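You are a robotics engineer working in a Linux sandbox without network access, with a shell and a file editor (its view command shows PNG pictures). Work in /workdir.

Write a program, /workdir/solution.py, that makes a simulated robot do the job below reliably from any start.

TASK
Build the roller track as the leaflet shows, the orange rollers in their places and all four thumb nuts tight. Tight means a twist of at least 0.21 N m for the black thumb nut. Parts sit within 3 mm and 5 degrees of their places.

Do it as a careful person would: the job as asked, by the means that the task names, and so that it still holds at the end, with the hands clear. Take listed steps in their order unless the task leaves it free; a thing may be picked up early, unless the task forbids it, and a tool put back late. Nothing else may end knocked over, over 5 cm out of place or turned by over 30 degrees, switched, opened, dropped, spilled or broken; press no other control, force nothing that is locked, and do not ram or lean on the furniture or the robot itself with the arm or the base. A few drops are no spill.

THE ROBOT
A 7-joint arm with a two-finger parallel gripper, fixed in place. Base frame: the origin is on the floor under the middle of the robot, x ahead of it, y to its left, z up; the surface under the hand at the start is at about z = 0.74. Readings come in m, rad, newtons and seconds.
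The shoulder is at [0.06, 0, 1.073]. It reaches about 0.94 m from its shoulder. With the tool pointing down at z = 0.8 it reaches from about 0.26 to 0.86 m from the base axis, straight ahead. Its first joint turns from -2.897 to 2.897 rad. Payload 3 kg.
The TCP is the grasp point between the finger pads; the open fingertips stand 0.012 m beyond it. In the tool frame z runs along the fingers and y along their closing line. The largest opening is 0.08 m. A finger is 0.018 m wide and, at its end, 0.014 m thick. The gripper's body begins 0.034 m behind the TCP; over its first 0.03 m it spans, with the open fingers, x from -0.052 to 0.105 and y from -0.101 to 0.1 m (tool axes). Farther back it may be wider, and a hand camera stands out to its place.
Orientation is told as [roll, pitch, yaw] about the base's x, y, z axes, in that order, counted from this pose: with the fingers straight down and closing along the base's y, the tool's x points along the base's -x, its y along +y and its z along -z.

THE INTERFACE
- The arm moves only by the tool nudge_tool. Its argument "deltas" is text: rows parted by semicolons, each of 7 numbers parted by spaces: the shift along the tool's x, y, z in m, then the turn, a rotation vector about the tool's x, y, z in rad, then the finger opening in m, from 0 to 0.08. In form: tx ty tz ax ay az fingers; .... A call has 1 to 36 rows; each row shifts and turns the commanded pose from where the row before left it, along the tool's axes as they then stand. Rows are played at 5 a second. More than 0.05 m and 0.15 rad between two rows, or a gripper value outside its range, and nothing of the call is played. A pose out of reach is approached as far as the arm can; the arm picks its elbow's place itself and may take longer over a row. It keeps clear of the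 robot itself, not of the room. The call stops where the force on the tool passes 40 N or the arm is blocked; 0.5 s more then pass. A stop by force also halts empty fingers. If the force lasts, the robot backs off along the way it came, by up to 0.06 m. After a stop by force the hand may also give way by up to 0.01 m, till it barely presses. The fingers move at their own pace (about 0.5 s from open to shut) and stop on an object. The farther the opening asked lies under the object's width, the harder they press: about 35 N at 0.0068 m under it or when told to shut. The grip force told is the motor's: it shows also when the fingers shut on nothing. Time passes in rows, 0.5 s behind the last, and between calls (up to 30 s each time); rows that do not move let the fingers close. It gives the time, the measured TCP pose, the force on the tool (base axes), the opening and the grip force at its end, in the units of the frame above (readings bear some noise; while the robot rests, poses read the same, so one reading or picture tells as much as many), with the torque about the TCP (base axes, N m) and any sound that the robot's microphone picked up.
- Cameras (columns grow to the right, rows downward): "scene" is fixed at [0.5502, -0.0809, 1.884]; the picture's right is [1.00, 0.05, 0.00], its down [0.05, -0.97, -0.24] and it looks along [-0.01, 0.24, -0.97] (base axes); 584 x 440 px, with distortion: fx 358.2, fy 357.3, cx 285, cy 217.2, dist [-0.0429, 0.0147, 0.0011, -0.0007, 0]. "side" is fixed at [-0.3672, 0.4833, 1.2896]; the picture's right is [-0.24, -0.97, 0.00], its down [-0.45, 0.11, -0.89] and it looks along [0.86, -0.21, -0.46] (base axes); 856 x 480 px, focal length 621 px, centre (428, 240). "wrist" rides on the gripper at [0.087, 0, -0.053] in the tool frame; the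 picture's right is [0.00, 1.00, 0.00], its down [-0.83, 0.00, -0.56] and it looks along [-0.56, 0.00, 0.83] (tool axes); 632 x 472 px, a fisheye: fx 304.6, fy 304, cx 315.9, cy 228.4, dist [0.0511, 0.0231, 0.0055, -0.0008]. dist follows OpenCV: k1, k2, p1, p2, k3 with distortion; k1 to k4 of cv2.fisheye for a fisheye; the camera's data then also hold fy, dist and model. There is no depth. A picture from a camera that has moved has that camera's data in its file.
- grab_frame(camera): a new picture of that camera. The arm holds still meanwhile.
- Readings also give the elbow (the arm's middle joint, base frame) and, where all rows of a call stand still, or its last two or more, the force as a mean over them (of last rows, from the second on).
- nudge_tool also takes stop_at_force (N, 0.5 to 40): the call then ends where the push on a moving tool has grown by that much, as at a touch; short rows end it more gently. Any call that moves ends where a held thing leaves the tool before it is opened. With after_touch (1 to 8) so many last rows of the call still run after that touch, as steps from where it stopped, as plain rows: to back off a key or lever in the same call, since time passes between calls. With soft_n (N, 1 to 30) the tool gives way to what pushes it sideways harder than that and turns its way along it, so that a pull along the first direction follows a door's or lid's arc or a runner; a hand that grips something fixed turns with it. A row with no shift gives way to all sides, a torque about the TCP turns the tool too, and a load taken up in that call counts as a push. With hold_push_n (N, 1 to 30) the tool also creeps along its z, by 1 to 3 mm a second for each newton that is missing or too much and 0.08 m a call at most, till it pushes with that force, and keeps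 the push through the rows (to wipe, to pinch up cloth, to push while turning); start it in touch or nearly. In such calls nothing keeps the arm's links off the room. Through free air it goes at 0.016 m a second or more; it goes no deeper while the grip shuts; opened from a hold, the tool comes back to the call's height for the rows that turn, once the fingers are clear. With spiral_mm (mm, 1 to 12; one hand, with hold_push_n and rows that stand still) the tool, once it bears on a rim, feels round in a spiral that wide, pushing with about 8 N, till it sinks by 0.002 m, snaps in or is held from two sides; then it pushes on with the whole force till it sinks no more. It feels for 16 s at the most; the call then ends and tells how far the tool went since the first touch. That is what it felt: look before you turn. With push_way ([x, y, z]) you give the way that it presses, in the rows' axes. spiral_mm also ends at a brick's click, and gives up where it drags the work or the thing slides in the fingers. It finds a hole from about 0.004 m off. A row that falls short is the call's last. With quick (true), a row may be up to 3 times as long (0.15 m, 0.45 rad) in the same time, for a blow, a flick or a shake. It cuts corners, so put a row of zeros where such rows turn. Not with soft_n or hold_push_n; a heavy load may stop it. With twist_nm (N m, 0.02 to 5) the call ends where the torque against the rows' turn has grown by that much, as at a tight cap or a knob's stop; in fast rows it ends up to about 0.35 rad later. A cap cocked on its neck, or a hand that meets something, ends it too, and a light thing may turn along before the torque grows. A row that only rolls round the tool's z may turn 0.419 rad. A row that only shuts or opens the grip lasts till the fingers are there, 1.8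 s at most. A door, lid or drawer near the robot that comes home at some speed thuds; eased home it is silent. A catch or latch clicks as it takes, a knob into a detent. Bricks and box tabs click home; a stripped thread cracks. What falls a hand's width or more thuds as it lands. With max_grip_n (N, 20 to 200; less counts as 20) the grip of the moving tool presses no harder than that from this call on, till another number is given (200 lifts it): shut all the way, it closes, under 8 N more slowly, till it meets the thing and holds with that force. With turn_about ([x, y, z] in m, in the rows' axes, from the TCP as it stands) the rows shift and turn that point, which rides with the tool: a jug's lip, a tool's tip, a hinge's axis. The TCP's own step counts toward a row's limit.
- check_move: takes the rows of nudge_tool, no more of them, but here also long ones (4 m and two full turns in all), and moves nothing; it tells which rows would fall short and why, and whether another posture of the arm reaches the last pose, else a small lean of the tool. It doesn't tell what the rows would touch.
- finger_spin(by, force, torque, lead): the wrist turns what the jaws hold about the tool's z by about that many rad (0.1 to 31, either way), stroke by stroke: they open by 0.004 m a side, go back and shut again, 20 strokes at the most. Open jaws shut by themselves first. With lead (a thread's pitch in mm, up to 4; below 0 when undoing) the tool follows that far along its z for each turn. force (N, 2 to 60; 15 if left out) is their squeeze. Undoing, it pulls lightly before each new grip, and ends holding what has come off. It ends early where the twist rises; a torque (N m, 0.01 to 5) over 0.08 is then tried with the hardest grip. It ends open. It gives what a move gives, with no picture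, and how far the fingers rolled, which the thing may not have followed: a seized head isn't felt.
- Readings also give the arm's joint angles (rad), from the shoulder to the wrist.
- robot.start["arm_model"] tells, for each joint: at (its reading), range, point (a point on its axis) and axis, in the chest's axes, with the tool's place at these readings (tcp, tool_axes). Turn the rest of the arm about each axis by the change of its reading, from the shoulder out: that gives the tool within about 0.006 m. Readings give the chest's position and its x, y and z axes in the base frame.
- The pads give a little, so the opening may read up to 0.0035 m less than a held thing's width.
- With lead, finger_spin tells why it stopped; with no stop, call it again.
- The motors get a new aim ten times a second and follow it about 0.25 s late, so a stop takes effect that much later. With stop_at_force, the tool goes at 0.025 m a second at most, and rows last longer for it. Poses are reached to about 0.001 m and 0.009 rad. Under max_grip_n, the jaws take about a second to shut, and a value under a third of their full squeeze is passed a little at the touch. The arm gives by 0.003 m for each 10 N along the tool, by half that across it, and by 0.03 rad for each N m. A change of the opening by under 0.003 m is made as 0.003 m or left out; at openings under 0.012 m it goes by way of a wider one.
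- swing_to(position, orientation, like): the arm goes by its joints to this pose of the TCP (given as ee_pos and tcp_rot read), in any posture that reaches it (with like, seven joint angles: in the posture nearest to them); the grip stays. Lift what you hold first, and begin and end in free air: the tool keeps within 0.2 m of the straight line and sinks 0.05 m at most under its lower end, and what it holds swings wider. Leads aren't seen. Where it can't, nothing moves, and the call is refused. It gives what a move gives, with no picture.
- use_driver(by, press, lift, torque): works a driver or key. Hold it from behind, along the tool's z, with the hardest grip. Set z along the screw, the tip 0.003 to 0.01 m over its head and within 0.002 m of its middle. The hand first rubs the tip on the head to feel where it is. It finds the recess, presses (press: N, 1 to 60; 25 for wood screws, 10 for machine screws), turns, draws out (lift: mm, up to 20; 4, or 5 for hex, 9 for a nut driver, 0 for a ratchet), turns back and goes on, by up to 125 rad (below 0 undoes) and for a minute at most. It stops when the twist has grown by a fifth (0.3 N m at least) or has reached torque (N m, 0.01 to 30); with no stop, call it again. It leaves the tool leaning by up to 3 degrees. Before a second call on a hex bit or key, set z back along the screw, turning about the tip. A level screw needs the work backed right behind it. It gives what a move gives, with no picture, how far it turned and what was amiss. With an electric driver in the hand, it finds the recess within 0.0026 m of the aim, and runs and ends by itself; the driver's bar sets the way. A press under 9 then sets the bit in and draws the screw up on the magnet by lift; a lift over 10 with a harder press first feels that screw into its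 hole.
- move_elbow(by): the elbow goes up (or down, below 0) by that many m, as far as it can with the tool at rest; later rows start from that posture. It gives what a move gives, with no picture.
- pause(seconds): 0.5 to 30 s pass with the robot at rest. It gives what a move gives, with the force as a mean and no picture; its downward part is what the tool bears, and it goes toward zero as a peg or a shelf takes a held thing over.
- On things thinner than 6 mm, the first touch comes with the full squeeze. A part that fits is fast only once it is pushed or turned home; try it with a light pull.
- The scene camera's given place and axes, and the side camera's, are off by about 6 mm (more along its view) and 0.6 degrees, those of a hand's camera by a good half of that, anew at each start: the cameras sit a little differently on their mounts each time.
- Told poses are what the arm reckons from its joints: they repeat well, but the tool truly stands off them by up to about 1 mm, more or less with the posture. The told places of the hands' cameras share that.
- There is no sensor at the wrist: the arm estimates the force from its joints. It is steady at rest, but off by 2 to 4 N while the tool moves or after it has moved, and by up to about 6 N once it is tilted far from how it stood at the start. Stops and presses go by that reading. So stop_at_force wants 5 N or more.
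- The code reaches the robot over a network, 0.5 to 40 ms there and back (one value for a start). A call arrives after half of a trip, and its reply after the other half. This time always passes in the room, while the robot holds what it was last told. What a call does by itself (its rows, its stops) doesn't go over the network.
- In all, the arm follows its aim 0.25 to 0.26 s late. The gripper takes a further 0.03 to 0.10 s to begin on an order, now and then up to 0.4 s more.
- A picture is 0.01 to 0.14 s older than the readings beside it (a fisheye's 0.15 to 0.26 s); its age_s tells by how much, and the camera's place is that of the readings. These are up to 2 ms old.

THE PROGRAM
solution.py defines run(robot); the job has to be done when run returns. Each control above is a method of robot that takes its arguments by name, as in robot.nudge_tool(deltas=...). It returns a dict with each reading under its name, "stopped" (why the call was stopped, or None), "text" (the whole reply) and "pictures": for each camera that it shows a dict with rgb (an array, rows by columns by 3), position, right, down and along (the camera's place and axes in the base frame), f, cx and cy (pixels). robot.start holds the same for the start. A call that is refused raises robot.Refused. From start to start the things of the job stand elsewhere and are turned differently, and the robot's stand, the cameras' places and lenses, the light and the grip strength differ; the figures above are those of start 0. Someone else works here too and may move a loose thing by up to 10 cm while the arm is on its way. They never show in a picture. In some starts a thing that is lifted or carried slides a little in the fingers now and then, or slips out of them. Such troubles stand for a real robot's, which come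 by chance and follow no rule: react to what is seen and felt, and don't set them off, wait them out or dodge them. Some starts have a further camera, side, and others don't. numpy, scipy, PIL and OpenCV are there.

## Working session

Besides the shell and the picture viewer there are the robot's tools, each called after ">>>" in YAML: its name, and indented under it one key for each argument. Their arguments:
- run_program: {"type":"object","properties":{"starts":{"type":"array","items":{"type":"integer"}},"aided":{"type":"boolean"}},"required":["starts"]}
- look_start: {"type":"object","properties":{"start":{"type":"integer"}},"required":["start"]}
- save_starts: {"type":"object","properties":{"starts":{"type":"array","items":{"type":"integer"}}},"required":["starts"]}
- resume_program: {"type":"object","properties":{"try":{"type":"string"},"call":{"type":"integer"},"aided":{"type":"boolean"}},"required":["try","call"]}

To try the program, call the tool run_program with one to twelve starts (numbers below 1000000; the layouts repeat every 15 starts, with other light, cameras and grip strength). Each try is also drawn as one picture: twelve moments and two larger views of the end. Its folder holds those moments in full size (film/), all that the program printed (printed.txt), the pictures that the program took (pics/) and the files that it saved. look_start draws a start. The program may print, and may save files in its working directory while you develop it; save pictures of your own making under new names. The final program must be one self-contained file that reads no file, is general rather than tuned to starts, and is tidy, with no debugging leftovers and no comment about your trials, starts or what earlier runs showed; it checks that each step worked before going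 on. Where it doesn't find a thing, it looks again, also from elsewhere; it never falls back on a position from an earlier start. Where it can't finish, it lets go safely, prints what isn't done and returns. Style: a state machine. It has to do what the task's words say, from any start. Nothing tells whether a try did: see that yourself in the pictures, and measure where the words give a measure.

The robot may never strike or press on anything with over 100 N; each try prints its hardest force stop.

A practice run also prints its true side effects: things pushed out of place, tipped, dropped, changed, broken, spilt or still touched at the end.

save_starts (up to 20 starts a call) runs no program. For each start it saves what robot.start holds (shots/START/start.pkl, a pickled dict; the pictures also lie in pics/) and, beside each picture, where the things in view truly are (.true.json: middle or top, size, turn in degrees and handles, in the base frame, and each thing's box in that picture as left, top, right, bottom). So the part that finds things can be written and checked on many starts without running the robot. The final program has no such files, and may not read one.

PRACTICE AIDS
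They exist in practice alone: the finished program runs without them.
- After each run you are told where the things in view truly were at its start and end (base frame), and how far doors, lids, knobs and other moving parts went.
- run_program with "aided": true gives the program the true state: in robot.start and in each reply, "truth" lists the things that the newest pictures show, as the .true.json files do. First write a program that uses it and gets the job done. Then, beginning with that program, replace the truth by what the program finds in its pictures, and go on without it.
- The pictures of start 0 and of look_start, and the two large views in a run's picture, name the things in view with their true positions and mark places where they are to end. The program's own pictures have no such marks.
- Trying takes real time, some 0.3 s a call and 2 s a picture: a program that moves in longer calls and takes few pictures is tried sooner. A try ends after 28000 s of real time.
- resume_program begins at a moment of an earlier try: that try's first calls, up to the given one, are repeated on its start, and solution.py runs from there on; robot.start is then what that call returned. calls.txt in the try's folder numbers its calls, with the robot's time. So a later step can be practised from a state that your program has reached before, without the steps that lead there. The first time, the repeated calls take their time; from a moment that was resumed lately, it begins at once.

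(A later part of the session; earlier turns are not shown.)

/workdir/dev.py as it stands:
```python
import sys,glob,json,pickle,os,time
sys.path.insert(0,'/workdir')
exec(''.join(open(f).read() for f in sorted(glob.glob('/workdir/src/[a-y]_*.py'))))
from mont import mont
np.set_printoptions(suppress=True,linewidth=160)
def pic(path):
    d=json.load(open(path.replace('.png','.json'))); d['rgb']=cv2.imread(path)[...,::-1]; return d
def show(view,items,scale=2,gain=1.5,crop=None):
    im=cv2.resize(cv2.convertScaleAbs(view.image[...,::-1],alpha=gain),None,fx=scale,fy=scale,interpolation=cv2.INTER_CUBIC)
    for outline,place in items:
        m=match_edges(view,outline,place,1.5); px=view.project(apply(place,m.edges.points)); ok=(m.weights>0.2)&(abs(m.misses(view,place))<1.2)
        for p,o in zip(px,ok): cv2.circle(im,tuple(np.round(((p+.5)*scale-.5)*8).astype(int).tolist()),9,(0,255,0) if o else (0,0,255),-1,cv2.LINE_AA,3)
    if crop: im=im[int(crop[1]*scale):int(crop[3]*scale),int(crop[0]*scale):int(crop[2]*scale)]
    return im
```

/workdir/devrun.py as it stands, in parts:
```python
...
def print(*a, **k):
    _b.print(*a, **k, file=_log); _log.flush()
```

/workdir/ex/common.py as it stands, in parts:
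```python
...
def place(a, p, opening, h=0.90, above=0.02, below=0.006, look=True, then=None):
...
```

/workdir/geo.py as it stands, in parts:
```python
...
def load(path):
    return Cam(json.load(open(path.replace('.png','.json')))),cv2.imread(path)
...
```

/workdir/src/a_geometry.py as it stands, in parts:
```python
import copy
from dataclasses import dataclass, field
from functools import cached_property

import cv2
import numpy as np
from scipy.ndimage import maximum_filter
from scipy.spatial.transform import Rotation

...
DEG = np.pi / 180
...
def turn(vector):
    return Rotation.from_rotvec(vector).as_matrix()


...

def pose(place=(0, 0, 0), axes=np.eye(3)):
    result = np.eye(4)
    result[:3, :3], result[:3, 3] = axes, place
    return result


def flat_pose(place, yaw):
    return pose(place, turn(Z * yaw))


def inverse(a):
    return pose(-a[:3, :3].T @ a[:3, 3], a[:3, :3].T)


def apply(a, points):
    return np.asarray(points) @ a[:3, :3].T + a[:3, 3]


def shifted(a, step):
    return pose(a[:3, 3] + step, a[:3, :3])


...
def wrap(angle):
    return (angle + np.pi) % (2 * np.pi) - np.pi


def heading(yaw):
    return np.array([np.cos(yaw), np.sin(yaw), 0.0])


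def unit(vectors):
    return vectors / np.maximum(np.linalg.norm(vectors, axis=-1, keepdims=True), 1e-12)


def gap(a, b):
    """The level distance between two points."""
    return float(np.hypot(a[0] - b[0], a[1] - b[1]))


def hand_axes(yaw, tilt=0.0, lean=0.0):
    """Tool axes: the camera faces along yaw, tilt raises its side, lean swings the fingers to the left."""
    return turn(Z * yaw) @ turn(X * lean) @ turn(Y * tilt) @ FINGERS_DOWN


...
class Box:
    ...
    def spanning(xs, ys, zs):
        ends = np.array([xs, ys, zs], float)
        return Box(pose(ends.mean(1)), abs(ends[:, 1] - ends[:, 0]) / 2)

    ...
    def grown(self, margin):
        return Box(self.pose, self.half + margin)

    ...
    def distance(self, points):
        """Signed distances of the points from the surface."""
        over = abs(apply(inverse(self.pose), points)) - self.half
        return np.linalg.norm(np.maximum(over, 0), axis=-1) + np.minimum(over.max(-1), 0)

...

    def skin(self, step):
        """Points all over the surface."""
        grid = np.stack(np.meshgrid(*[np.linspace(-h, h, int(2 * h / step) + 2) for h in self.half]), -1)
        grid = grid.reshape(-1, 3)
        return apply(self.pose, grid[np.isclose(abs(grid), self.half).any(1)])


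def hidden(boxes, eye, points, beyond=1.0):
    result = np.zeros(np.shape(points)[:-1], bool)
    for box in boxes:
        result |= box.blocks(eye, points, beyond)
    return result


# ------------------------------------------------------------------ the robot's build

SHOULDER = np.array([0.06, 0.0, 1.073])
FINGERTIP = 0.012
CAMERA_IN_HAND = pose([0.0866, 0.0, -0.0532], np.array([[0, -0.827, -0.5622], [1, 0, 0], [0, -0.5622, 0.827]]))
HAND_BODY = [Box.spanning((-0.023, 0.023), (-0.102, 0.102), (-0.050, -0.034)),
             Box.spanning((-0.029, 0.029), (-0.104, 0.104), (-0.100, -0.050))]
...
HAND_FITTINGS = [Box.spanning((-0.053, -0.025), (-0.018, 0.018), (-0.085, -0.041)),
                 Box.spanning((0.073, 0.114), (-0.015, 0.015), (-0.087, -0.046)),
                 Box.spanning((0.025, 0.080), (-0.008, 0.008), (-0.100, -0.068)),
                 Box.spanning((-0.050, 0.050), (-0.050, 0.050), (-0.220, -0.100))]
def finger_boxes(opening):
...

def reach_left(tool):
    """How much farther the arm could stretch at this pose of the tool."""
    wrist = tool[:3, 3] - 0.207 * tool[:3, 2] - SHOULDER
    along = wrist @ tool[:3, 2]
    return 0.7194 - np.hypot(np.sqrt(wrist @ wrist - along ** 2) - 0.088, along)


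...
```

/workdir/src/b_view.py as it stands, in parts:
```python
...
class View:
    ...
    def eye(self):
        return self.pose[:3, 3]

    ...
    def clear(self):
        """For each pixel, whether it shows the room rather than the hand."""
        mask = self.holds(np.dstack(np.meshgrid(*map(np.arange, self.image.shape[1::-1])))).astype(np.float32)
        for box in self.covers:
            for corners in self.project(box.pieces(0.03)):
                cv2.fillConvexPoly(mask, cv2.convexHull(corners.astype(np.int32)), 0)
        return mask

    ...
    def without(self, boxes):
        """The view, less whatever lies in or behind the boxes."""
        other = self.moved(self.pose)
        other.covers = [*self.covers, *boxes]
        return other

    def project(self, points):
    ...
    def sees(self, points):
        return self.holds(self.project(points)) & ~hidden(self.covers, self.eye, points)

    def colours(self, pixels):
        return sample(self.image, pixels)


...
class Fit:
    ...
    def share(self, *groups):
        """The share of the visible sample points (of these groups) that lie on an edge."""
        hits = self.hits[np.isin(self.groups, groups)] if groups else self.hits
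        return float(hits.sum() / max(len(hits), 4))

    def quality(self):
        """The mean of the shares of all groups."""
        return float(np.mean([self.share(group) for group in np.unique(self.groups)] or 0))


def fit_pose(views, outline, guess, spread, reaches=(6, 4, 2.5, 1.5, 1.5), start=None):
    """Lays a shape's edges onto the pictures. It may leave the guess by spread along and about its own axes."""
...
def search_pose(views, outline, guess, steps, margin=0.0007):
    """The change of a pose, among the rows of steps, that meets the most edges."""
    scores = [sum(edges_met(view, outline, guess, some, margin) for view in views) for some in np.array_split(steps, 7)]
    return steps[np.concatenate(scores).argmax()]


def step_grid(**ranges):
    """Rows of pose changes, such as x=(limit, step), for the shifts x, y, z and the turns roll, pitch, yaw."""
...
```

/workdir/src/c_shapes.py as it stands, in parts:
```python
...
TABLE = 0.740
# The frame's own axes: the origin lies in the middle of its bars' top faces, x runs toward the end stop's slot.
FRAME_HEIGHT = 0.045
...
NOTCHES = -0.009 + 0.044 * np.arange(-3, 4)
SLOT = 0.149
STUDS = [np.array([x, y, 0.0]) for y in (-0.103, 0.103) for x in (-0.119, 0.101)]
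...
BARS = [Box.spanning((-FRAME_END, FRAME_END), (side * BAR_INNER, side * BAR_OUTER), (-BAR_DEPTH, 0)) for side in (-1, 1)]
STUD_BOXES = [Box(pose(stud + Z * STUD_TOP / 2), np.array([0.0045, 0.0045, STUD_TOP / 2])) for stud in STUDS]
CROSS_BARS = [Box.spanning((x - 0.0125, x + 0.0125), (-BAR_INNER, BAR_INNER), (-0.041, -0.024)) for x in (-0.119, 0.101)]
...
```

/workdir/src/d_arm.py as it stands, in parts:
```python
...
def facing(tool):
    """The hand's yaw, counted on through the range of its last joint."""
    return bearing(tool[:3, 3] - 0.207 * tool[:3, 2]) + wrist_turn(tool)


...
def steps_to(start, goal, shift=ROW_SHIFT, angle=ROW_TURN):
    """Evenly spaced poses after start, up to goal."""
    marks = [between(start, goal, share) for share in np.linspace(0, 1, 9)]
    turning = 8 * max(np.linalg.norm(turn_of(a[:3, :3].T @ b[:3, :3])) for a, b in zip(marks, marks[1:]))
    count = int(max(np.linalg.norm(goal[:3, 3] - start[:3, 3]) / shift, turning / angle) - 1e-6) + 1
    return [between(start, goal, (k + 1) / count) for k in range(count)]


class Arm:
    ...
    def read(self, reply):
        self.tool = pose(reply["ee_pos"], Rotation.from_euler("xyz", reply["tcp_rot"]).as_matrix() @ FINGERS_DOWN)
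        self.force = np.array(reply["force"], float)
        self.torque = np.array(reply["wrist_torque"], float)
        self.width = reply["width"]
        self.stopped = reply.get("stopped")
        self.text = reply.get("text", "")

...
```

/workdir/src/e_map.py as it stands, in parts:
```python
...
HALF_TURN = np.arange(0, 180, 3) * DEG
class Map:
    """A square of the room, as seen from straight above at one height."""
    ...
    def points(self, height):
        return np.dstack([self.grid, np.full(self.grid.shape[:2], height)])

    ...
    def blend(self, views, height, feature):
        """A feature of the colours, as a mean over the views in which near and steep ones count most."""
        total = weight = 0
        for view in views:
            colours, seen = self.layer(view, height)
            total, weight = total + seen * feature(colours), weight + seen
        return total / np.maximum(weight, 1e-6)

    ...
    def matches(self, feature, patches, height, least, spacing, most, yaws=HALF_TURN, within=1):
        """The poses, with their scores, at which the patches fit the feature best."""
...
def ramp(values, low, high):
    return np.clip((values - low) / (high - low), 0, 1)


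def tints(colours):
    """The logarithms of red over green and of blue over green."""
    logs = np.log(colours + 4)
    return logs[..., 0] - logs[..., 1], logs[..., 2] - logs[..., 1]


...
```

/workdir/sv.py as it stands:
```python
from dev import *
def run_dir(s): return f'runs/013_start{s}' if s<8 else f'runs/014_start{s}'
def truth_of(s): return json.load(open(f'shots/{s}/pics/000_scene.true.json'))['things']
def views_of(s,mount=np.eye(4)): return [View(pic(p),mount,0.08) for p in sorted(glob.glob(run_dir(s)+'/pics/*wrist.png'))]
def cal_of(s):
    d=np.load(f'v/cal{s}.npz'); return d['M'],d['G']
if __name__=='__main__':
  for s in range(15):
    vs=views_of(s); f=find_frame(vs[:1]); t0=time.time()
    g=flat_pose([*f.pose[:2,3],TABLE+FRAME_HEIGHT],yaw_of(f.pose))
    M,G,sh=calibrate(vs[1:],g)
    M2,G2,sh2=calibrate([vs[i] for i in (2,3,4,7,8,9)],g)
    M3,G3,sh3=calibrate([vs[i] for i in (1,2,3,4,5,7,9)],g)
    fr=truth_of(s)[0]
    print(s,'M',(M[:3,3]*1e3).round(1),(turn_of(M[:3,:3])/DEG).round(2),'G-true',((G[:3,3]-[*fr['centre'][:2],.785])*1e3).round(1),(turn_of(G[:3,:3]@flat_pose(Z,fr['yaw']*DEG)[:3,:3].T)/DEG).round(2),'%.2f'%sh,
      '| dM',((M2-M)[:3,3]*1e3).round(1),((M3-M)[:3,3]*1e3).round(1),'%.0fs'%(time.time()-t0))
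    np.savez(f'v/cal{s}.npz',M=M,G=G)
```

```bash
cd /workdir && python - <<'E'
s=open('src/a_geometry.py').read()
a=s.index('    def skin(self, step):'); b=s.index('def hidden(')
s=s[:a]+'''    def skin(self, step):
        """Points all over the surface."""
        ticks = [np.linspace(-h, h, int(2 * h / step) + 2) for h in self.half]
        faces = [np.stack(np.meshgrid(*[tick[[0, -1]] if k == flat else tick for k, tick in enumerate(ticks)]), -1)
                 for flat in range(3)]
        return apply(self.pose, np.concatenate([face.reshape(-1, 3) for face in faces]))


def cylinder_skin(axis, radius, half, step):
    """Points all over a cylinder about an axis through the origin."""
    angle = np.arange(0, 2 * np.pi, step / radius)[:, None]
    spokes = np.cos(angle) * Y + np.sin(angle) * np.cross(axis, Y)
    rings = [(radius, along) for along in np.linspace(-half, half, int(2 * half / step) + 2)]
    rings += [(size, along) for size in np.arange(0, radius, step) for along in (-half, half)]
    return np.concatenate([size * spokes + along * axis for size, along in rings])


'''+s[b:]
a=s.index('def reach_left')
s=s[:a]+'''def wrist_of(tools):
    """Where the wrist is, from the shoulder, at one pose of the tool or at many."""
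    return tools[..., :3, 3] - 0.207 * tools[..., :3, 2] - SHOULDER


def reach_left(tools):
    """How much farther the arm could stretch."""
    wrist = wrist_of(tools)
    along = (wrist * tools[..., :3, 2]).sum(-1)
    return 0.7194 - np.hypot(np.sqrt((wrist ** 2).sum(-1) - along ** 2) - 0.088, along)


def bearing(tools):
    """The direction from the shoulder to the wrist."""
    wrist = wrist_of(tools)
    return np.arctan2(wrist[..., 1], wrist[..., 0])


def wrist_turn(tools):
    """How far the hand is turned from facing away from the shoulder, counted the way its last joint can go."""
    return wrap(np.arctan2(-tools[..., 0, 1], tools[..., 1, 1]) - bearing(tools) - 0.785) + 0.785
'''
open('src/a_geometry.py','w').write(s)
s=open('src/d_arm.py').read()
s=s.replace("bearing(tool[:3, 3] - 0.207 * tool[:3, 2]) + wrist_turn(tool)","bearing(tool) + wrist_turn(tool)")
open('src/d_arm.py','w').write(s)
s=open('src/b_view.py').read()
s=s.replace('''        """The mean of the shares of all groups."""
        return float(np.mean([self.share(group) for group in np.unique(self.groups)] or 0))''','''        """Like the share of all points, but small groups count for more."""
        return (self.share() + float(np.mean([self.share(group) for group in np.unique(self.groups)] or 0))) / 2''')
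open('src/b_view.py','w').write(s)
E
cat > src/f_kinds.py <<'E'

# ------------------------------------------------------------------ kinds of parts, and the leaflet's plan

# Shades: the ranges of red tint, blue tint and brightness, each against the table top.
GREY_SHADE = (-0.30, -0.06), (0.00, 0.32), (1.4, 9.0)
WHITE_SHADE = (-0.30, -0.05), (-0.02, 0.32), (1.8, 9.0)
BLACK_SHADE = (-0.30, -0.10), (0.08, 0.35), (0.2, 0.85)
ORANGE_SHADE = (0.28, 0.62), (-0.90, -0.20), (1.0, 4.0)
YELLOW_SHADE = (-0.06, 0.15), (-2.50, -0.50), (1.2, 6.0)
RED_SHADE = (0.62, 1.50), (-0.60, 0.10), (0.2, 1.5)
WOOD_SHADE = (-0.02, 0.15), (-0.35, -0.12), (1.4, 3.5)
PAPER_SHADE = (-0.25, -0.08), (-0.25, 0.20), (2.0, 9.0)
TABLE_SHADE = (-0.06, 0.15), (-0.15, 0.08), (0.35, 1.7)
SKIN_STEP = 0.0014


def bar_patches(length, width):
    """A bar, with other colours along its sides and past its ends."""
    return [(0, 0, length, width, 1), *[(0, s * (width / 2 + 0.008), length, 0.006, -0.35) for s in (-1, 1)],
            *[(s * (length / 2 + 0.012), 0, 0.018, width, -0.1) for s in (-1, 1)]]


def spot_patches(size):
    return [(0, 0, size, size, 1.25), (0, 0, 2.4 * size, 2.4 * size, -1.0)]


def turns(axis, degrees):
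    return np.array([pose(axes=turn(axis * angle * DEG)) for angle in degrees])


def combined(firsts, seconds):
    return (firsts[:, None] @ seconds).reshape(-1, 4, 4)


@dataclass
class Shape:
    outline: object
    half: tuple          # half its extent
    skin: np.ndarray
    twins: np.ndarray    # the turns that leave it as it is
    patches: list        # how it looks on a map
    height: float        # of its middle, where it usually lies
    postures: tuple = (np.eye(4),)   # the ways in which it may lie
    spins: tuple = (0.0,)            # turns about its z at which its outline differs


@dataclass
class Grip:
    """How a part is held and put in."""
    width: float         # as the jaws read it
    opening: float       # of the fingers before and after
    level: float         # the height over the part's middle that the fingers aim at
    back: float          # how far the TCP stays behind that
    give: float          # how much higher it may be taken, if something is in the way
    tilts: tuple         # of the hand, in degrees
    offsets: tuple       # from the part's middle toward the camera
    mark: float          # the place along the part from which the camera can tell how it lies in the hand
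    entry: float         # how far over its seat it begins to go in
    drop: float          # from how far over its seat it may be left to slide home


@dataclass(eq=False)
class Kind:
    name: str
    shade: tuple
    shape: Shape
    grip: Grip = None

    @property
    def small(self):
        return self.shape.half[0] < 0.02


def plate_shape(outline, half, height):
    return Shape(outline, half, Box(np.eye(4), np.array(half)).skin(SKIN_STEP), turns(Z, (0, 180)),
                 bar_patches(2 * half[0], 2 * half[1] - 0.002), height)


ALL_ROUND = turns(Z, range(0, 360, 15))
ROLLER_SHAPE = Shape(roller_outline, (0.103, 0.014, 0.014),
                     np.concatenate([cylinder_skin(X, 0.014, 0.089, SKIN_STEP), cylinder_skin(X, 0.004, 0.103, SKIN_STEP)]),
                     combined(turns(Z, (0, 180)), turns(X, range(-25, 26, 5))), bar_patches(0.17, 0.024), 0.766)
ROLLER_GRIP = Grip(0.0271, 0.032, 0.0, 0.003, 0.003, (-20, -10, 0, 8, 15), (0, 0.012, 0.025, 0.04, 0.06), 0.088, 0.010, 0.003)
PLATE_TILTS = (-20, -10, 0, 8, 15, 25)

GREY_ROLLER = Kind("grey roller", GREY_SHADE, ROLLER_SHAPE, ROLLER_GRIP)
ORANGE_ROLLER = Kind("orange roller", ORANGE_SHADE, ROLLER_SHAPE, ROLLER_GRIP)
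END_STOP = Kind("end stop", RED_SHADE, plate_shape(stop_outline, (0.114, 0.004, 0.0375), 0.7835),
                Grip(0.0079, 0.024, 0.025, 0.0, 0.004, PLATE_TILTS, (0, 0.015, 0.03, 0.045, 0.06, 0.075, 0.09), 0.116, 0.028, 0.015))
KEEPER = Kind("keeper", GREY_SHADE, plate_shape(keeper_outline, (0.145, 0.011, 0.003), 0.757),
              Grip(0.0215, 0.032, 0.0, 0.006, 0.002, PLATE_TILTS, (0, 0.022, 0.033, 0.044), 0.117, 0.054, 0.042))
RAIL = Kind("rail", YELLOW_SHADE, plate_shape(rail_outline, (0.145, 0.011, 0.006), 0.760),
            Grip(0.0215, 0.034, 0.0, 0.008, 0.003, PLATE_TILTS, (0, 0.015, 0.03, 0.045, 0.06, 0.085), 0.117, 0.026, 0.014))
SPACER = Kind("spacer", WHITE_SHADE,
              Shape(spacer_outline, (0.009, 0.009, 0.011), cylinder_skin(Z, 0.009, 0.011, SKIN_STEP),
                    combined(turns(X, (0, 180)), ALL_ROUND), spot_patches(0.017), 0.754,
                    (np.eye(4), *combined(turns(Z, range(0, 180, 23)), turns(Y, [90])))),
              Grip(0.017, 0.030, 0.0, 0.005, 0.009, (-60, -50, -20, -15, -8, 0, 10, 20, 30, 70), (0,), 0.0, 0.048, 0.036))
NUT = Kind("thumb nut", BLACK_SHADE,
           Shape(nut_outline, (0.014, 0.014, 0.009), cylinder_skin(Z, 0.0149, 0.0053, SKIN_STEP) + Z * 0.0037, ALL_ROUND,
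                 spot_patches(0.024), 0.752, (np.eye(4), *combined(turns(Z, range(0, 360, 30)), turns(Y, [38]))),
                 (0.0, -15 * DEG, 15 * DEG)),
           Grip(0.028, 0.040, 0.0035, 0.003, 0.006, (-40, -30, -20, -15, -8, 0, 10, 20, 30, 40), (0,), 0.0, 0.0067, 0.001))
BOARD = Kind("peg board", WOOD_SHADE, plate_shape(board_outline, (0.182, 0.022, 0.004), 0.744))
PEGS = np.concatenate([cylinder_skin(Z, 0.0035, 0.0045, SKIN_STEP) + [x, 0, 0.0085] for x in 0.048 * np.arange(-3.5, 4)])

THREAD_PITCH = 0.00125
THREAD_LENGTH = 0.0073   # a nut slips onto its stud as far as this over where it is tight


@dataclass(eq=False)
class Part:
    kind: Kind
    pose: np.ndarray

    def at(self, carrier):
        return Part(self.kind, carrier @ self.pose)

    @property
    def box(self):
        return Box(self.pose, np.array(self.kind.shape.half))

    @property
    def skin(self):
        return apply(self.pose, self.kind.shape.skin)

    @property
    def ends(self):
        """The points at which it goes into its seat."""
        return apply(self.pose, np.outer([0] if self.kind.small else [-0.1, 0.1], X))


def leaflet_steps():
    """The leaflet's steps in their order, each as the seats that it fills, in the frame's axes."""
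    def on_bars(kind, height):
        return [Part(kind, pose([-0.009, y, height])) for y in (-0.103, 0.103)]

    def on_studs(kind, height):
        return [Part(kind, pose(stud + Z * height)) for stud in STUDS]

    rollers = [Part(ORANGE_ROLLER if k in (4, 6) else GREY_ROLLER, flat_pose([x, 0, -0.006], np.pi / 2))
               for k, x in enumerate(NOTCHES)]
    return [rollers, [Part(END_STOP, flat_pose([SLOT, 0, 0.0095], np.pi / 2))], on_bars(KEEPER, 0.003),
            on_studs(SPACER, 0.017), on_bars(RAIL, 0.034), on_studs(NUT, 0.049 + THREAD_LENGTH)]
E
cat > src/g_survey.py <<'E'


# ------------------------------------------------------------------ finding things

def likeness(shade, table):
    """A function that tells, from 0 to 1, how well colours fit a shade."""
    def feature(colours):
        (red, blue), (table_red, table_blue) = tints(colours), tints(table)
        values = red - table_red, blue - table_blue, colours[..., 1] / table[1]
        result = np.float32(1)
        for value, (low, high), soft in zip(values, shade, (0.05, 0.07, 0.25 * shade[2][0])):
            result = result * ramp(value, low - soft, low) * ramp(-value, -high - soft, -high)
        return result
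    return feature


def nearest_views(views, place, count):
    seeing = [view for view in views if view.sees(place[None])[0]]
    return sorted(seeing, key=lambda view: np.linalg.norm(view.eye - place))[:count]


def refit(views, part, spread, steps=None):
    """Fits a part near its pose, starting from there and from the best of some steps away."""
    shape = part.kind.shape
    starts = [np.zeros(6)] + ([] if steps is None else [search_pose(views[:3], shape.outline, part.pose, steps)])
    spread = np.r_[spread[:5], 0.5 * (len(shape.spins) > 1) if part.kind.small else spread[5]]
    best = max((fit_pose(views, shape.outline, part.pose, spread, (4, 2.5, 1.5, 1.5), start + np.r_[0, 0, 0, Z * spin])
                for start in starts for spin in shape.spins), key=Fit.quality)
    if part.kind.small:
        best.pose[:3, :3] = turn_between(part.pose[:3, 2], best.pose[:3, 2]) @ part.pose[:3, :3]
    return best


def at_rest(part):
    """The part, set level if it is nearly so, or a spacer set on its side."""
    up = part.pose[:3, 2]
    if part.kind is SPACER and abs(up[2]) < 0.25:
        goal = unit(up * [1, 1, 0])
    elif abs(up[2]) > np.cos((9 if part.kind.small else 1.5) * DEG):
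        goal = Z * np.sign(up[2])
    else:
        return part
    return Part(part.kind, pose(part.pose[:3, 3], turn_between(up, goal) @ part.pose[:3, :3]))


class Survey:
    """Pictures of the table from several places, and what can be found in them."""

    def __init__(self, views, middle, table):
        self.views = views
        self.table = table
        self.chart = Map(middle, 0.75, 0.003)
        bare = cv2.erode((self.shown(TABLE_SHADE, TABLE) > 0.7).astype(np.uint8), np.ones((3, 3)))
        patches = cv2.findContours(bare, cv2.RETR_EXTERNAL, cv2.CHAIN_APPROX_SIMPLE)[0]
        hull = cv2.convexHull(np.concatenate([patch for patch in patches if cv2.contourArea(patch) > 200]))
        self.top = cv2.dilate(cv2.fillConvexPoly(np.zeros(bare.shape, np.float32), hull, 1), np.ones((3, 3)))
        self.top *= np.linalg.norm(self.chart.grid - SHOULDER[:2], axis=-1) < 0.95

    def shown(self, shade, height):
        return self.chart.blend(self.views, height, likeness(shade, self.table))

    def leave_out(self, boxes):
        self.views = [view.without(boxes) for view in self.views]

    def fit(self, kind, rough):
        """The best fit of a thing near a place where its shade shows."""
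        views = nearest_views(self.views, rough[:3, 3], 5)
        if kind.small:
            steps = step_grid(x=(0.004, 0.002), y=(0.004, 0.002), z=(0.004, 0.004))
            spread = [0.006, 0.006, 0.006, 0.15, 0.15, 0]
        else:
            steps = step_grid(x=(0.009, 0.003), y=(0.009, 0.003), z=(0.015, 0.005), yaw=(1.5 * DEG, 1.5 * DEG))
            spread = [0.01, 0.01, 0.015, 0.01, 0.05, 0.05]
        fits = []
        for posture in kind.shape.postures if len(views) > 1 else ():
            fits.append(refit(views, Part(kind, rough @ posture), spread, steps))
            if fits[-1].quality() > 0.9:
                break
        return max(fits, key=Fit.quality, default=None)

    def find(self, kind, count, lift=0.0):
        """Up to count things of a kind that lie about this much higher than usual."""
        height = kind.shape.height + lift
        feature = self.shown(kind.shade, height + 0.6 * kind.shape.half[2])
        spots = self.chart.matches(feature, kind.shape.patches, height, 0.3, 0.015, count + 4,
                                   [0.0] if kind.small else HALF_TURN, self.top)
        found = []
        for _, rough in spots:
            fit = self.fit(kind, rough) if len(found) < count else None
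            if fit and fit.quality() > 0.68 and all(gap(fit.pose[:3, 3], part.pose[:3, 3]) > 0.015 for part in found):
                found.append(at_rest(Part(kind, fit.pose)))
        return found

    def find_leaflet(self, frame):
        """The box that holds the leaflet, which leans behind the frame, or None."""
        away = frame[:3, 1] * np.sign(frame[:3, 1] @ (frame[:3, 3] - SHOULDER))
        patches = [(0, 0.02, 0.42, 0.03, 1), (0, -0.01, 0.42, 0.016, -0.7), *[(x, 0.02, 0.03, 0.03, -0.15) for x in (-0.23, 0.23)]]
        yaws = np.arctan2(-away[0], away[1]) + np.arange(-44, 45, 2) * DEG
        for _, rough in self.chart.matches(self.shown(PAPER_SHADE, TABLE + 0.005), patches, TABLE, 0.4, 0.1, 3, yaws, self.top):
            fit = fit_pose(self.views, leaflet_outline, rough @ turns(X, [-30])[0], [0.02, 0.02, 0.01, 0.1, 0.001, 0.05],
                           (14, 10, 6, 4, 2, 1.5))
            if fit.share() > 0.4:
                return Box.spanning((-0.212, 0.212), (-0.001, 0.26), (-0.008, 0.31)).at(fit.pose)
        return None

    def find_wood(self):
        """The cells that show the tray or the rack."""
        wood = (self.shown(WOOD_SHADE, TABLE + 0.012) * self.top > 0.5).astype(np.uint8)
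        wood = cv2.morphologyEx(cv2.morphologyEx(wood, cv2.MORPH_OPEN, np.ones((2, 2))), cv2.MORPH_CLOSE, np.ones((13, 13)))
        return self.chart.points(TABLE)[wood > 0]
E
python - <<'E'
s=open('/workdir/src/a_geometry.py').read()
s=s.replace('''def pose(place''','''def turn_between(a, b):
    """The shortest turn that takes one direction to another."""
    axis = np.cross(a, b)
    return turn(unit(axis) * np.arctan2(np.linalg.norm(axis), a @ b))


def pose(place''',1)
open('/workdir/src/a_geometry.py','w').write(s)
E
cat > t15.py <<'E'
from sv import *
names={'grey roller':'grey track','orange roller':'orange','end stop':'red end','keeper':'axle keeper','rail':'yellow','spacer':'white spacer','thumb nut':'nut','peg board':'zz'}
for s in map(int,sys.argv[1:]):
    M,G=cal_of(s); vs=views_of(s,M); t0=time.time()
    P=apply(G,[[x,y,-.045] for x in (-.07,-.03,0.01,.05) for y in (-.05,0,.05)])
    tab=np.median(np.concatenate([v.colours(v.project(P)[None])[0][v.sees(P)] for v in vs]),0)
    S=Survey(vs,G[:3,3],tab); S.leave_out([b.grown(.002).at(G) for b in BARS+STUD_BOXES+CROSS_BARS])
    L=S.find_leaflet(G); S.leave_out([L]); B=S.find(BOARD,1); W=S.find_wood(); out=[]; parts=[]
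    for kind,n in ((END_STOP,1),(RAIL,2),(ORANGE_ROLLER,2),(KEEPER,2),(GREY_ROLLER,5),(SPACER,4),(NUT,4)):
        good=S.find(kind,n); T=[np.array(t['centre']) for t in truth_of(s) if names[kind.name] in t['name']]; parts+=good
        err=[np.round(min([np.linalg.norm(f.pose[:3,3]-t) for f in good])*1e3,1) for t in T] if good else []
        out.append(f"{kind.name[:3]} {'' if len(good)==n else 'MISSING'} {max(err) if err else ''}")
        if kind.small: out.append(str([round(np.arccos(min(1,f.pose[2,2]))/DEG) for f in good]))
        S.leave_out([f.box for f in good])
    print(s,len(B),*out,'%.0fs'%(time.time()-t0),flush=True)
    pickle.dump(dict(G=G,L=(L.pose,L.half),B=B[0].pose,W=W,parts=[(p.kind.name,p.pose) for p in parts]),open(f'v/bench{s}.pkl','wb'))
E
export OMP_NUM_THREADS=1; (python t15.py 0 3 5 6 7 1 2 13 > v/o1.txt &  python t15.py 8 9 11 12 14 4 10 > v/o2.txt; wait); cat v/o1.txt v/o2.txt
```

```text
0 1 end  1.7 rai  1.8 ora  1.2 kee  1.2 gre  1.1 spa  1.1 [90, 0, 0, 0] thu   [0, 0, 0, 0] 46s
3 1 end  0.9 rai  1.6 ora  0.8 kee  0.6 gre  1.4 spa  0.5 [0, 0, 0, 0] thu   [0, 0, 0, 0] 44s
5 1 end  1.0 rai  1.4 ora  1.0 kee  1.0 gre  1.7 spa  0.9 [0, 0, 0, 0] thu   [45, 0, 0, 0] 61s
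6 1 end  0.8 rai  0.6 ora  1.1 kee  0.9 gre  2.2 spa  1.0 [0, 0, 0, 0] thu   [0, 0, 0, 0] 55s
7 1 end  0.4 rai  2.1 ora  1.6 kee  0.4 gre  1.6 spa  0.8 [0, 0, 0, 0] thu   [35, 0, 0, 0] 55s
1 1 end  0.3 rai  1.1 ora  0.5 kee  0.8 gre  0.9 spa  0.9 [90, 0, 0, 0] thu   [0, 11, 0, 0] 42s
2 1 end  2.0 rai  2.3 ora  0.8 kee  0.9 gre  1.5 spa  1.1 [90, 0, 0, 0] thu   [0, 0, 0, 0] 56s
13 1 end  1.0 rai  1.8 ora  1.6 kee  1.5 gre  2.8 spa  1.7 [0, 0, 0, 0] thu   [0, 0, 0, 0] 48s
8 1 end  0.9 rai  2.1 ora  1.7 kee  1.3 gre  2.7 spa  1.1 [0, 0, 0, 0] thu   [0, 0, 0, 0] 44s
9 1 end  1.7 rai  1.9 ora  1.3 kee  1.7 gre  1.6 spa  1.2 [0, 0, 0, 0] thu   [0, 0, 0, 0] 47s
11 1 end  0.5 rai  1.7 ora  1.1 kee  0.6 gre  1.6 spa  1.3 [0, 0, 0, 0] thu   [43, 0, 0, 0] 49s
12 1 end  1.4 rai  1.4 ora  1.5 kee  0.9 gre  2.6 spa  1.0 [0, 0, 0, 0] thu   [49, 15, 49, 0] 78s
14 1 end  0.9 rai  1.3 ora  1.2 kee  0.5 gre  4.1 spa  0.8 [0, 0, 0, 0] thu   [11, 0, 0, 0] 47s
4 1 end  1.6 rai  1.5 ora  1.7 kee  0.9 gre  4.2 spa  1.3 [0, 0, 0, 0] thu   [15, 0, 0, 0] 47s
10 1 end  1.3 rai  1.7 ora  1.1 kee  1.3 gre  1.9 spa  1.1 [90, 0, 0, 0] thu   [0, 0, 0, 0] 44s
```

```bash
cd /workdir && cat > src/h_plan.py <<'E'


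# ------------------------------------------------------------------ choosing how to take and to put each part

# Margins round the fingers, from tight to roomy, each with what it costs to have no more than that.
MARGINS = ((-0.002, 14.0), (0.0, 6.0), (0.002, 2.0), (0.005, 0.0))
WRIST_RANGE = (-1.85, 3.45)
LEAST_REACH = 0.006
TRAVEL_FLOOR = TABLE + 0.125


@cache
def hand_skin(opening, margin):
    """Points on the hand, in the tool's axes, with a margin round it."""
    fingers = [box.grown(margin * X).skin(0.004) for box in finger_boxes(opening + 2 * margin)]
    body = [box.grown(margin + 0.003).skin(0.008 if box.half[2] < 0.03 else 0.03) for box in HAND_BODY + HAND_FITTINGS]
    return np.concatenate(fingers + body).astype(np.float32)


class Relief:
    """The height of whatever stands on the table, millimetre by millimetre, round a place."""
    SIZE = 600

    def __init__(self, middle, points):
        self.corner = (middle[:2] - self.SIZE / 2000).astype(np.float32)
        self.heights = np.full((self.SIZE, self.SIZE), TABLE, np.float32)
        cells = np.rint((points[:, :2] - self.corner) * 1000).astype(int)
        inside = ((cells > 0) & (cells < self.SIZE - 1)).all(1)
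        np.maximum.at(self.heights, tuple(cells[inside].T), points[inside, 2].astype(np.float32))
        self.heights = cv2.morphologyEx(self.heights, cv2.MORPH_CLOSE, np.ones((3, 3)))

    def overlap(self, tools, skin):
        """How far each of the tool's poses would have to rise for these points of the hand to be clear."""
        depths = []
        for tool in tools.astype(np.float32):
            x, y, z = tool[:3, :3] @ skin.T + tool[:3, 3:]
            cells = [np.clip((values - start) * 1000 + 0.5, 0, self.SIZE - 1).astype(int) for values, start in zip((x, y), self.corner)]
            depths.append((self.heights[tuple(cells)] - z).max())
        return np.maximum(np.array(depths) + 0.0015, 0)


def awkwardness(tools):
    """A cost for each pose of the tool, infinite where the arm can't take it."""
    slant = np.arccos(np.clip(-tools[..., 2, 2], -1, 1))
    reach, twist = reach_left(tools), wrist_turn(tools)
    cramp = 0.27 - np.linalg.norm(wrist_of(tools)[..., :2], axis=-1)
    possible = (reach > LEAST_REACH) & (cramp < 0.06) & (twist > WRIST_RANGE[0]) & (twist < WRIST_RANGE[1]) & (slant < 72 * DEG)
    cost = (slant / (20 * DEG)) ** 2 + (np.maximum(0.025 - reach, 0) / 0.008) ** 2 + (np.maximum(cramp, 0) / 0.025) ** 2
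    return np.where(possible, cost + 0.1 * (twist - 0.4) ** 2, np.inf)


def rate(tools, relief, opening, give):
    """The cost of each pose of the tool among the things round it, and how far it is best raised, by give at most."""
    base = awkwardness(tools)
    costs, rises, needed = np.full(len(tools), np.inf), np.zeros(len(tools)), np.where(np.isfinite(base), 0, np.inf)
    for margin, penalty in MARGINS:
        open_ = needed <= give
        needed[open_] = np.maximum(needed[open_], relief.overlap(tools[open_], hand_skin(opening, margin)))
        total = np.where(needed <= give, base + penalty + 4 * needed / give, np.inf)
        costs, rises = np.minimum(total, costs), np.where(total < costs, needed, rises)
    return costs, rises


@cache
def holds_of(kind):
    """The poses of the tool in a part's own axes in which it can be held, and a cost for each."""
    grip, holds, costs = kind.grip, [], []
    for tilt, offset in product(grip.tilts, grip.offsets):
        axes = hand_axes(0, tilt * DEG)
        hold = pose([-offset, 0, grip.level] - grip.back * axes[:, 2], axes)
        if min(box.at(hold).distance(kind.shape.skin).min() for box in HAND_BODY + HAND_FITTINGS) > 0.005:
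            _, down, along = apply(inverse(hold @ CAMERA_IN_HAND), [-grip.mark, 0, kind.shape.half[2]])
            holds.append(hold)
            costs.append((offset / 0.04) ** 2 + 8 * (np.arctan2(-down, along) > 37 * DEG))
    return np.array(holds), np.array(costs)


@dataclass
class Plan:
    """One part's way into its seat."""
    part: Part           # as it lies, turned to the twin that is held
    seat: Part
    goal: np.ndarray     # the seat's twin that it is put into, in the frame's axes
    hold: np.ndarray     # the tool's pose in the part's axes
    short: float         # how far over its seat it is let go

    @property
    def kind(self):
        return self.part.kind

    @property
    def grasp(self):
        return self.part.pose @ self.hold


class Bench:
    """What is known of the things on the table."""

    def __init__(self, frame):
        self.frame = frame
        self.steps = leaflet_steps()
        self.filled = []
        self.loose = []
        self.boards = []
        self.leaflet = None
        self.wood = np.zeros((0, 3))
        self.shunned = []    # poses of the tool that have failed

    def free_seats(self):
        """The seats that the step at hand has yet to fill."""
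        left = ([seat for seat in step if seat not in self.filled] for step in self.steps)
        return next((seats for seats in left if seats), [])

    def missing(self, kind):
        return sum(seat.kind is kind and seat not in self.filled for step in self.steps for seat in step)

    def fitted(self):
        """The parts that are in their seats."""
        return [Part(seat.kind, self.frame @ shifted(seat.pose, -Z * THREAD_LENGTH * (seat.kind is NUT))) for seat in self.filled]

    def frame_boxes(self):
        return [box.at(self.frame) for box in BARS + STUD_BOXES + CROSS_BARS]

    def fixed_points(self):
        points = [box.skin(SKIN_STEP) for box in self.frame_boxes()] + [part.skin for part in self.fitted() + self.boards]
        points += [apply(board.pose, PEGS) for board in self.boards]
        if self.leaflet:
            skin = self.leaflet.skin(0.002)
            points.append(skin[apply(inverse(self.leaflet.pose), skin)[:, 1] < -0.1])
        return np.concatenate(points)

    def relief(self, fixed, thing):
        """The relief round a part or a seat, without the part itself. Small parts beside the tray or the rack keep off their rims."""
        place = thing.pose[:3, 3]
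        beside = thing.kind.small and np.linalg.norm(self.wood[:, :2] - place[:2], axis=1).min(initial=1) > 0.006
        wood = self.wood + Z * (0.033 if beside else 0.006)
        return Relief(place, np.concatenate([fixed, wood, *[part.skin for part in self.loose if part is not thing]]))

    def best_twins(self, fixed, thing, give):
        """For each hold of a part or in a seat: the least cost, the twin that has it, and how far the tool is raised."""
        holds, twins = holds_of(thing.kind)[0], thing.kind.shape.twins
        tools = thing.pose @ combined(twins, holds)
        costs, rises = rate(tools, self.relief(fixed, thing), thing.kind.grip.opening, give)
        for failed in self.shunned:
            costs += 15 * (np.linalg.norm(tools - failed, axis=(1, 2)) < 0.3) * (np.linalg.norm((tools - failed)[:, :, 3], axis=1) < 0.015)
        costs, rises = costs.reshape(len(twins), -1), rises.reshape(len(twins), -1)
        return costs.min(0), twins[costs.argmin(0)], rises[costs.argmin(0), np.arange(len(holds))]

    def choose(self):
        """Shares the loose parts out among the free seats. Gives the easiest of these moves, and the part's record."""
        seats = self.free_seats()
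        parts = [part for part in self.loose if any(seat.kind is part.kind for seat in seats)]
        fixed = self.fixed_points()
        takes = [self.best_twins(fixed, part, part.kind.grip.give) for part in parts]
        puts = [self.best_twins(fixed, seat.at(self.frame), seat.kind.grip.drop) for seat in seats]
        costs, picks = np.full((len(parts), len(seats)), 1000.0), {}
        for (i, part), (k, seat) in product(enumerate(parts), enumerate(seats)):
            if part.kind is seat.kind:
                totals = takes[i][0] + puts[k][0] + holds_of(part.kind)[1]
                costs[i, k], picks[i, k] = min(totals.min(), 1000), totals.argmin()
        pairs = [pair for pair in zip(*linear_sum_assignment(costs)) if costs[pair] < 1000]
        if not pairs:
            return None, None
        i, k = min(pairs, key=lambda pair: costs[pair])
        (_, twins, rises), (_, goals, shorts), h = takes[i], puts[k], picks[i, k]
        part = Part(parts[i].kind, parts[i].pose @ twins[h])
        hold = shifted(holds_of(part.kind)[0][h], rises[h] * part.pose[2, :3])
        return Plan(part, seats[k], seats[k].pose @ goals[h], hold, max(shorts[h] - rises[h], 0)), parts[i]

    def stroke(self, seat):
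        """The hand's tilt, and its yaws at the start and at the end, for the longest stroke that a nut has room for."""
        nut = Part(NUT, self.frame @ shifted(seat.pose, -Z * THREAD_LENGTH))
        relief, best = self.relief(self.fixed_points(), nut), None
        yaws = bearing(pose(nut.pose[:3, 3])) + np.arange(WRIST_RANGE[0], WRIST_RANGE[1], 0.1)
        for tilt in np.array([0, -10, 10, -18, 18, -25, 25]) * DEG:
            tools = np.array([nut_tool(nut.pose[:3, 3], yaw, tilt) for yaw in yaws])
            free = np.isfinite(awkwardness(tools)) & (relief.overlap(tools, hand_skin(NUT.grip.opening, 0.002)) < 0.001)
            for first, end in np.flatnonzero(np.diff(np.r_[0, free, 0])).reshape(-1, 2):
                worth = min(end - first, 40) * (1 - abs(tilt))
                if end - first > 4 and (best is None or worth > best[0]):
                    best = worth, tilt, yaws[min(end - 1, first + 42)], yaws[first]
        return best and best[1:]

    def route(self, start, goal, skin):
        """Waypoints that carry these points of the tool over everything on the table and past the leaflet."""
        def raised(tool):
            return shifted(tool, Z * max(TRAVEL_FLOOR - apply(tool, skin)[:, 2].min(), 0))

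        def nearer(tool, by):
            return shifted(tool, -by * heading(bearing(tool)))

        ends = raised(start), raised(goal)
        for pull in (0, 0.04, 0.08, 0.12, 0.16):
            spare = [np.clip(np.linalg.norm(wrist_of(end)[:2]) - 0.4, 0, pull) for end in ends]
            way = [nearer(end, by) for end, by in zip(ends, spare)]
            between_ = steps_to(*way)[:-1]
            room = min([self.leaflet.distance(apply(tool, skin)).min() for tool in between_ if self.leaflet], default=1)
            if room > 0.02 and all(reach_left(tool) > 0.003 for tool in between_):
                break
        return [ends[0], *way, ends[1], goal]


def nut_tool(middle, yaw, tilt):
    """The tool's pose for turning a nut."""
    axes = hand_axes(yaw, tilt)
    return pose(middle + Z * 0.005 - 0.003 * axes[:, 2], axes)
E
python - <<'E'
s=open('/workdir/src/a_geometry.py').read()
s=s.replace("from dataclasses import dataclass, field\nfrom functools import cached_property\n","from dataclasses import dataclass\nfrom enum import Enum, auto\nfrom functools import cache, cached_property\nfrom itertools import product\n")
s=s.replace("from scipy.spatial","from scipy.optimize import linear_sum_assignment\nfrom scipy.spatial")
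open('/workdir/src/a_geometry.py','w').write(s)
E
cat > t19.py <<'E'
from sv import *
KN={k.name:k for k in (GREY_ROLLER,ORANGE_ROLLER,END_STOP,KEEPER,RAIL,SPACER,NUT)}
def bench_of(s):
    d=pickle.load(open(f'v/bench{s}.pkl','rb')); b=Bench(d['G']); b.leaflet=Box(*d['L']); b.boards=[Part(BOARD,d['B'])]
    b.wood=d['W'][b.boards[0].box.distance(d['W'])>0.008]; b.loose=[Part(KN[n],p) for n,p in d['parts']]; return b
def describe(b,p):
    g=p.grasp; t=b.frame@p.goal@p.hold; sl=lambda a: round(np.arccos(min(1,-a[2,2]))/DEG); fx=b.fixed_points(); rec=min(b.loose,key=lambda q:gap(q.pose[:3,3],p.part.pose[:3,3]))
    lv=lambda tool,thing: sum(b.relief(fx,thing).overlap(tool[None],hand_skin(p.kind.grip.opening,m))[0]<1e-4 for m,_ in MARGINS)
    return '%s o%.0f t%.0f z%.0f|%d r%.0f L%d|%d r%.0f L%d s%.0f'%(p.kind.name[:2],-p.hold[0,3]*1e3,np.arctan2(-p.hold[0,2],-p.hold[2,2])/DEG,g[2,3]*1e3,sl(g),min(99,reach_left(g)*1e3),lv(g,rec),sl(t),min(99,reach_left(t)*1e3),lv(shifted(t,Z*p.short),p.seat.at(b.frame)),p.short*1e3)
if __name__=='__main__':
  for s in map(int,sys.argv[1:]):
    b=bench_of(s); t0=time.time(); out=[]
    while b.free_seats():
        p,rec=b.choose()
        if p is None: out.append('STUCK '+b.free_seats()[0].kind.name); b.filled+=b.free_seats(); continue
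        out.append(describe(b,p))
        if p.kind is NUT:
            k=b.stroke(p.seat); out[-1]+=' NOSTROKE' if not k else ' [%.0f %.1f]'%(k[0]/DEG,k[1]-k[2])
        b.loose.remove(rec); b.filled.append(p.seat)
    print(s,'%.0fs'%(time.time()-t0),'; '.join(out),flush=True)
E
export OMP_NUM_THREADS=1; (python t19.py 0 1 2 > v/o1.txt &  python t19.py 10 11 12 > v/o2.txt; wait); cat v/o1.txt v/o2.txt
```

```text
0 15s gr o12 t-0 z769|10 r99 L1|0 r99 L4 s0; gr o12 t-0 z769|10 r35 L1|10 r99 L4 s0; gr o40 t-0 z773|25 r32 L2|0 r99 L3 s0; or o12 t-0 z772|25 r69 L2|25 r99 L1 s0; gr o12 t-0 z769|25 r99 L1|5 r99 L1 s2; STUCK grey roller; en o30 t-0 z809|0 r33 L4|0 r99 L4 s0; ke o45 t-10 z763|10 r17 L4|10 r99 L4 s13; ke o33 t-0 z765|0 r99 L4|0 r85 L4 s11; sp o-0 t-0 z756|0 r99 L4|0 r99 L4 s7; sp o-0 t-0 z756|0 r99 L4|0 r59 L4 s7; sp o2 t-20 z758|20 r99 L4|20 r99 L4 s5; sp o-7 t70 z757|20 r99 L3|70 r99 L3 s0; ra o30 t-0 z769|0 r82 L4|0 r89 L4 s0; ra o30 t-0 z770|0 r58 L4|0 r99 L4 s0; th o-0 t-0 z755|0 r99 L4|0 r61 L4 s0 [0 4.2]; th o-0 t-0 z755|0 r99 L4|0 r99 L4 s0 [0 4.2]; th o-0 t-0 z755|0 r99 L4|0 r99 L4 s0 [0 4.2]; th o-0 t-0 z763|0 r99 L4|0 r99 L4 s0 [0 4.2]
1 12s gr o-0 t8 z768|13 r99 L1|8 r71 L4 s0; or o12 t-0 z770|25 r99 L1|10 r69 L4 s0; gr o25 t8 z769|13 r99 L1|13 r99 L4 s0; gr o25 t-0 z771|25 r99 L2|5 r99 L0 s0; STUCK grey roller; STUCK end stop; ke o33 t-0 z763|0 r99 L4|0 r99 L4 s12; STUCK keeper; sp o-0 t-0 z756|0 r99 L4|0 r99 L4 s7; sp o1 t-15 z757|15 r99 L4|15 r27 L4 s10; sp o-1 t10 z764|10 r99 L4|10 r99 L4 s0; sp o10 t-50 z760|40 r99 L4|50 r58 L0 s0; STUCK rail; th o-0 t-0 z756|0 r99 L4|0 r99 L4 s0 [0 4.2]; th o-1 t-0 z759|11 r99 L4|0 r99 L4 s0 [0 4.2]; th o-1 t30 z759|30 r99 L4|30 r26 L4 s0 [0 4.2]; th o-1 t30 z757|30 r99 L2|30 r25 L4 s0 [-18 2.1]
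2 13s gr o0 t-0 z771|25 r99 L2|0 r99 L4 s0; gr o40 t-0 z772|25 r30 L2|10 r99 L4 s0; gr o-0 t-0 z772|25 r63 L2|10 r99 L4 s0; or o25 t-0 z771|25 r99 L2|10 r99 L0 s0; or o60 t-0 z770|25 r99 L1|25 r99 L2 s1; STUCK grey roller; en o30 t-0 z809|0 r99 L4|0 r99 L4 s0; ke o33 t-0 z763|0 r99 L4|0 r99 L4 s12; STUCK keeper; sp o-0 t-0 z757|0 r99 L4|0 r99 L4 s7; sp o-0 t-0 z757|0 r99 L4|0 r99 L4 s7; sp o1 t-15 z763|15 r99 L3|15 r99 L4 s0; sp o-8 t70 z758|20 r99 L4|70 r99 L3 s0; ra o30 t-0 z756|0 r99 L4|0 r99 L4 s0; ra o30 t-0 z767|0 r99 L4|0 r99 L4 s1; th o-0 t-0 z754|0 r99 L4|0 r99 L4 s0 [0 1.7]; th o-0 t-0 z763|0 r99 L4|0 r99 L4 s0 [0 4.2]; th o-0 t-0 z755|0 r99 L4|0 r99 L4 s0 [0 4.2]; th o1 t-15 z757|15 r99 L4|15 r99 L4 s0 [0 4.2]
10 14s gr o0 t-0 z770|25 r99 L2|0 r89 L4 s0; gr o40 t-0 z771|5 r15 L1|10 r99 L4 s0; gr o13 t-20 z772|32 r10 L1|25 r99 L3 s0; or o40 t-0 z770|25 r25 L2|10 r80 L0 s0; gr o12 t-0 z771|25 r51 L2|5 r94 L0 s0; STUCK grey roller; en o30 t-10 z809|10 r35 L4|10 r99 L4 s0; ke o33 t-0 z764|0 r52 L4|0 r99 L4 s11; STUCK keeper; sp o-0 t-0 z757|0 r99 L4|0 r99 L4 s7; sp o-0 t-0 z757|0 r99 L4|0 r99 L4 s7; sp o-2 t20 z758|20 r99 L4|20 r25 L4 s11; sp o10 t-50 z760|40 r99 L4|50 r72 L1 s2; ra o30 t-0 z769|0 r37 L4|0 r99 L4 s0; STUCK rail; th o-0 t-0 z754|0 r99 L4|0 r99 L4 s0 [0 4.2]; th o-0 t-0 z755|0 r99 L4|0 r99 L4 s0 [0 4.2]; th o0 t-8 z755|8 r99 L4|8 r21 L4 s0 [-10 2.3]; th o-2 t40 z759|40 r99 L3|40 r42 L4 s0 [-18 1.5]
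11 11s gr o0 t-0 z771|25 r99 L2|0 r99 L4 s0; STUCK grey roller; en o30 t-0 z809|0 r93 L4|0 r99 L4 s0; ke o33 t-0 z764|0 r99 L4|0 r19 L4 s40; ke o46 t-20 z763|20 r99 L3|20 r99 L4 s14; sp o-0 t-0 z757|0 r99 L4|0 r99 L4 s7; sp o-0 t-0 z765|0 r99 L4|0 r99 L4 s7; sp o1 t-8 z756|8 r99 L4|8 r38 L4 s8; sp o1 t-8 z757|8 r99 L4|8 r30 L4 s8; ra o30 t-0 z770|0 r99 L4|0 r99 L4 s0; ra o30 t-0 z768|0 r99 L4|0 r22 L3 s0; th o-0 t-0 z756|0 r99 L4|0 r99 L4 s0 [0 4.2]; th o-0 t-0 z755|0 r99 L4|0 r99 L4 s0 [0 4.2]; th o3 t-30 z760|13 r99 L4|30 r98 L4 s0 [-10 2.7]; th o-1 t30 z759|30 r99 L4|30 r48 L4 s0 [0 4.2]
12 11s gr o60 t-0 z769|25 r99 L2|0 r99 L4 s0; STUCK grey roller; en o30 t-0 z809|0 r49 L4|0 r99 L4 s0; ke o33 t-0 z763|0 r99 L4|0 r99 L4 s12; ke o33 t-0 z763|0 r99 L4|0 r76 L4 s12; sp o-0 t-0 z757|0 r99 L4|0 r53 L4 s7; sp o-0 t-0 z757|0 r99 L4|0 r99 L4 s7; sp o-0 t-0 z757|0 r99 L4|0 r99 L4 s8; sp o1 t-8 z757|8 r99 L4|8 r99 L4 s8; ra o30 t-0 z768|0 r92 L4|0 r80 L4 s0; ra o30 t-0 z768|0 r99 L4|0 r99 L4 s0; th o-0 t-0 z763|0 r99 L4|0 r55 L4 s0 [0 4.2]; th o-1 t-0 z758|15 r99 L4|0 r99 L4 s0 [0 4.2]; th o-2 t30 z759|19 r99 L4|30 r99 L4 s0 [0 4.2]; th o5 t-40 z760|9 r99 L4|40 r99 L4 s0 [0 4.2]
```

```bash
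cd /workdir && cat > t20.py <<'E'
from t19 import *
def best_reach(P,level,offs,tilts,leans):
    out=[]
    for l in leans:
        r=max((reach_left(P@S@pose([-o,0,level],hand_axes(0,t*DEG,sg*l*DEG))),o,t) for S in turns(Z,(0,180)) for o in offs for t in tilts for sg in (-1,1))
        out.append((l,round(r[0]*1e3),r[1],r[2]))
    return out
for s in range(15):
    b=bench_of(s); o=[]
    for seat in b.steps[2]:
        P=b.frame@seat.pose; r=best_reach(P,.03,(0,.022,.044),(-10,0,10),(0,5))
        if r[0][1]<20: print(s,'keeper seat',r,best_reach(P,.03,(.07,),(-20,-10,0,10,20),(0,)))
    for p in b.loose:
        if p.kind in (END_STOP,RAIL,KEEPER):
            r=best_reach(p.pose,p.kind.grip.level,(0,.03,.045),(-10,0,10),(0,))
            if r[0][1]<15: print(s,p.kind.name,r,best_reach(p.pose,p.kind.grip.level,(.03,.06,.09),(-20,-10,0,10,20),(0,5)),best_reach(p.pose,p.kind.grip.level,(.09,.1),(-30,30,40),(0,)))
E
python t20.py
```

```text
1 keeper seat [(0, 7, 0.044, -10), (5, 24, 0.044, -10)] [(0, 7, 0.07, -10)]
1 end stop [(0, -27, 0.045, -10)] [(0, 4, 0.09, -20), (5, 18, 0.09, -20)] [(0, 16, 0.1, -30)]
1 rail [(0, 13, 0.045, -10)] [(0, 45, 0.09, -20), (5, 57, 0.09, -20)] [(0, 56, 0.1, -30)]
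9 rail [(0, -11, 0.045, -10)] [(0, 31, 0.09, -20), (5, 42, 0.09, -20)] [(0, 48, 0.1, -30)]
10 keeper seat [(0, -8, 0.044, -10), (5, 9, 0.044, -10)] [(0, -8, 0.07, -10)]
```

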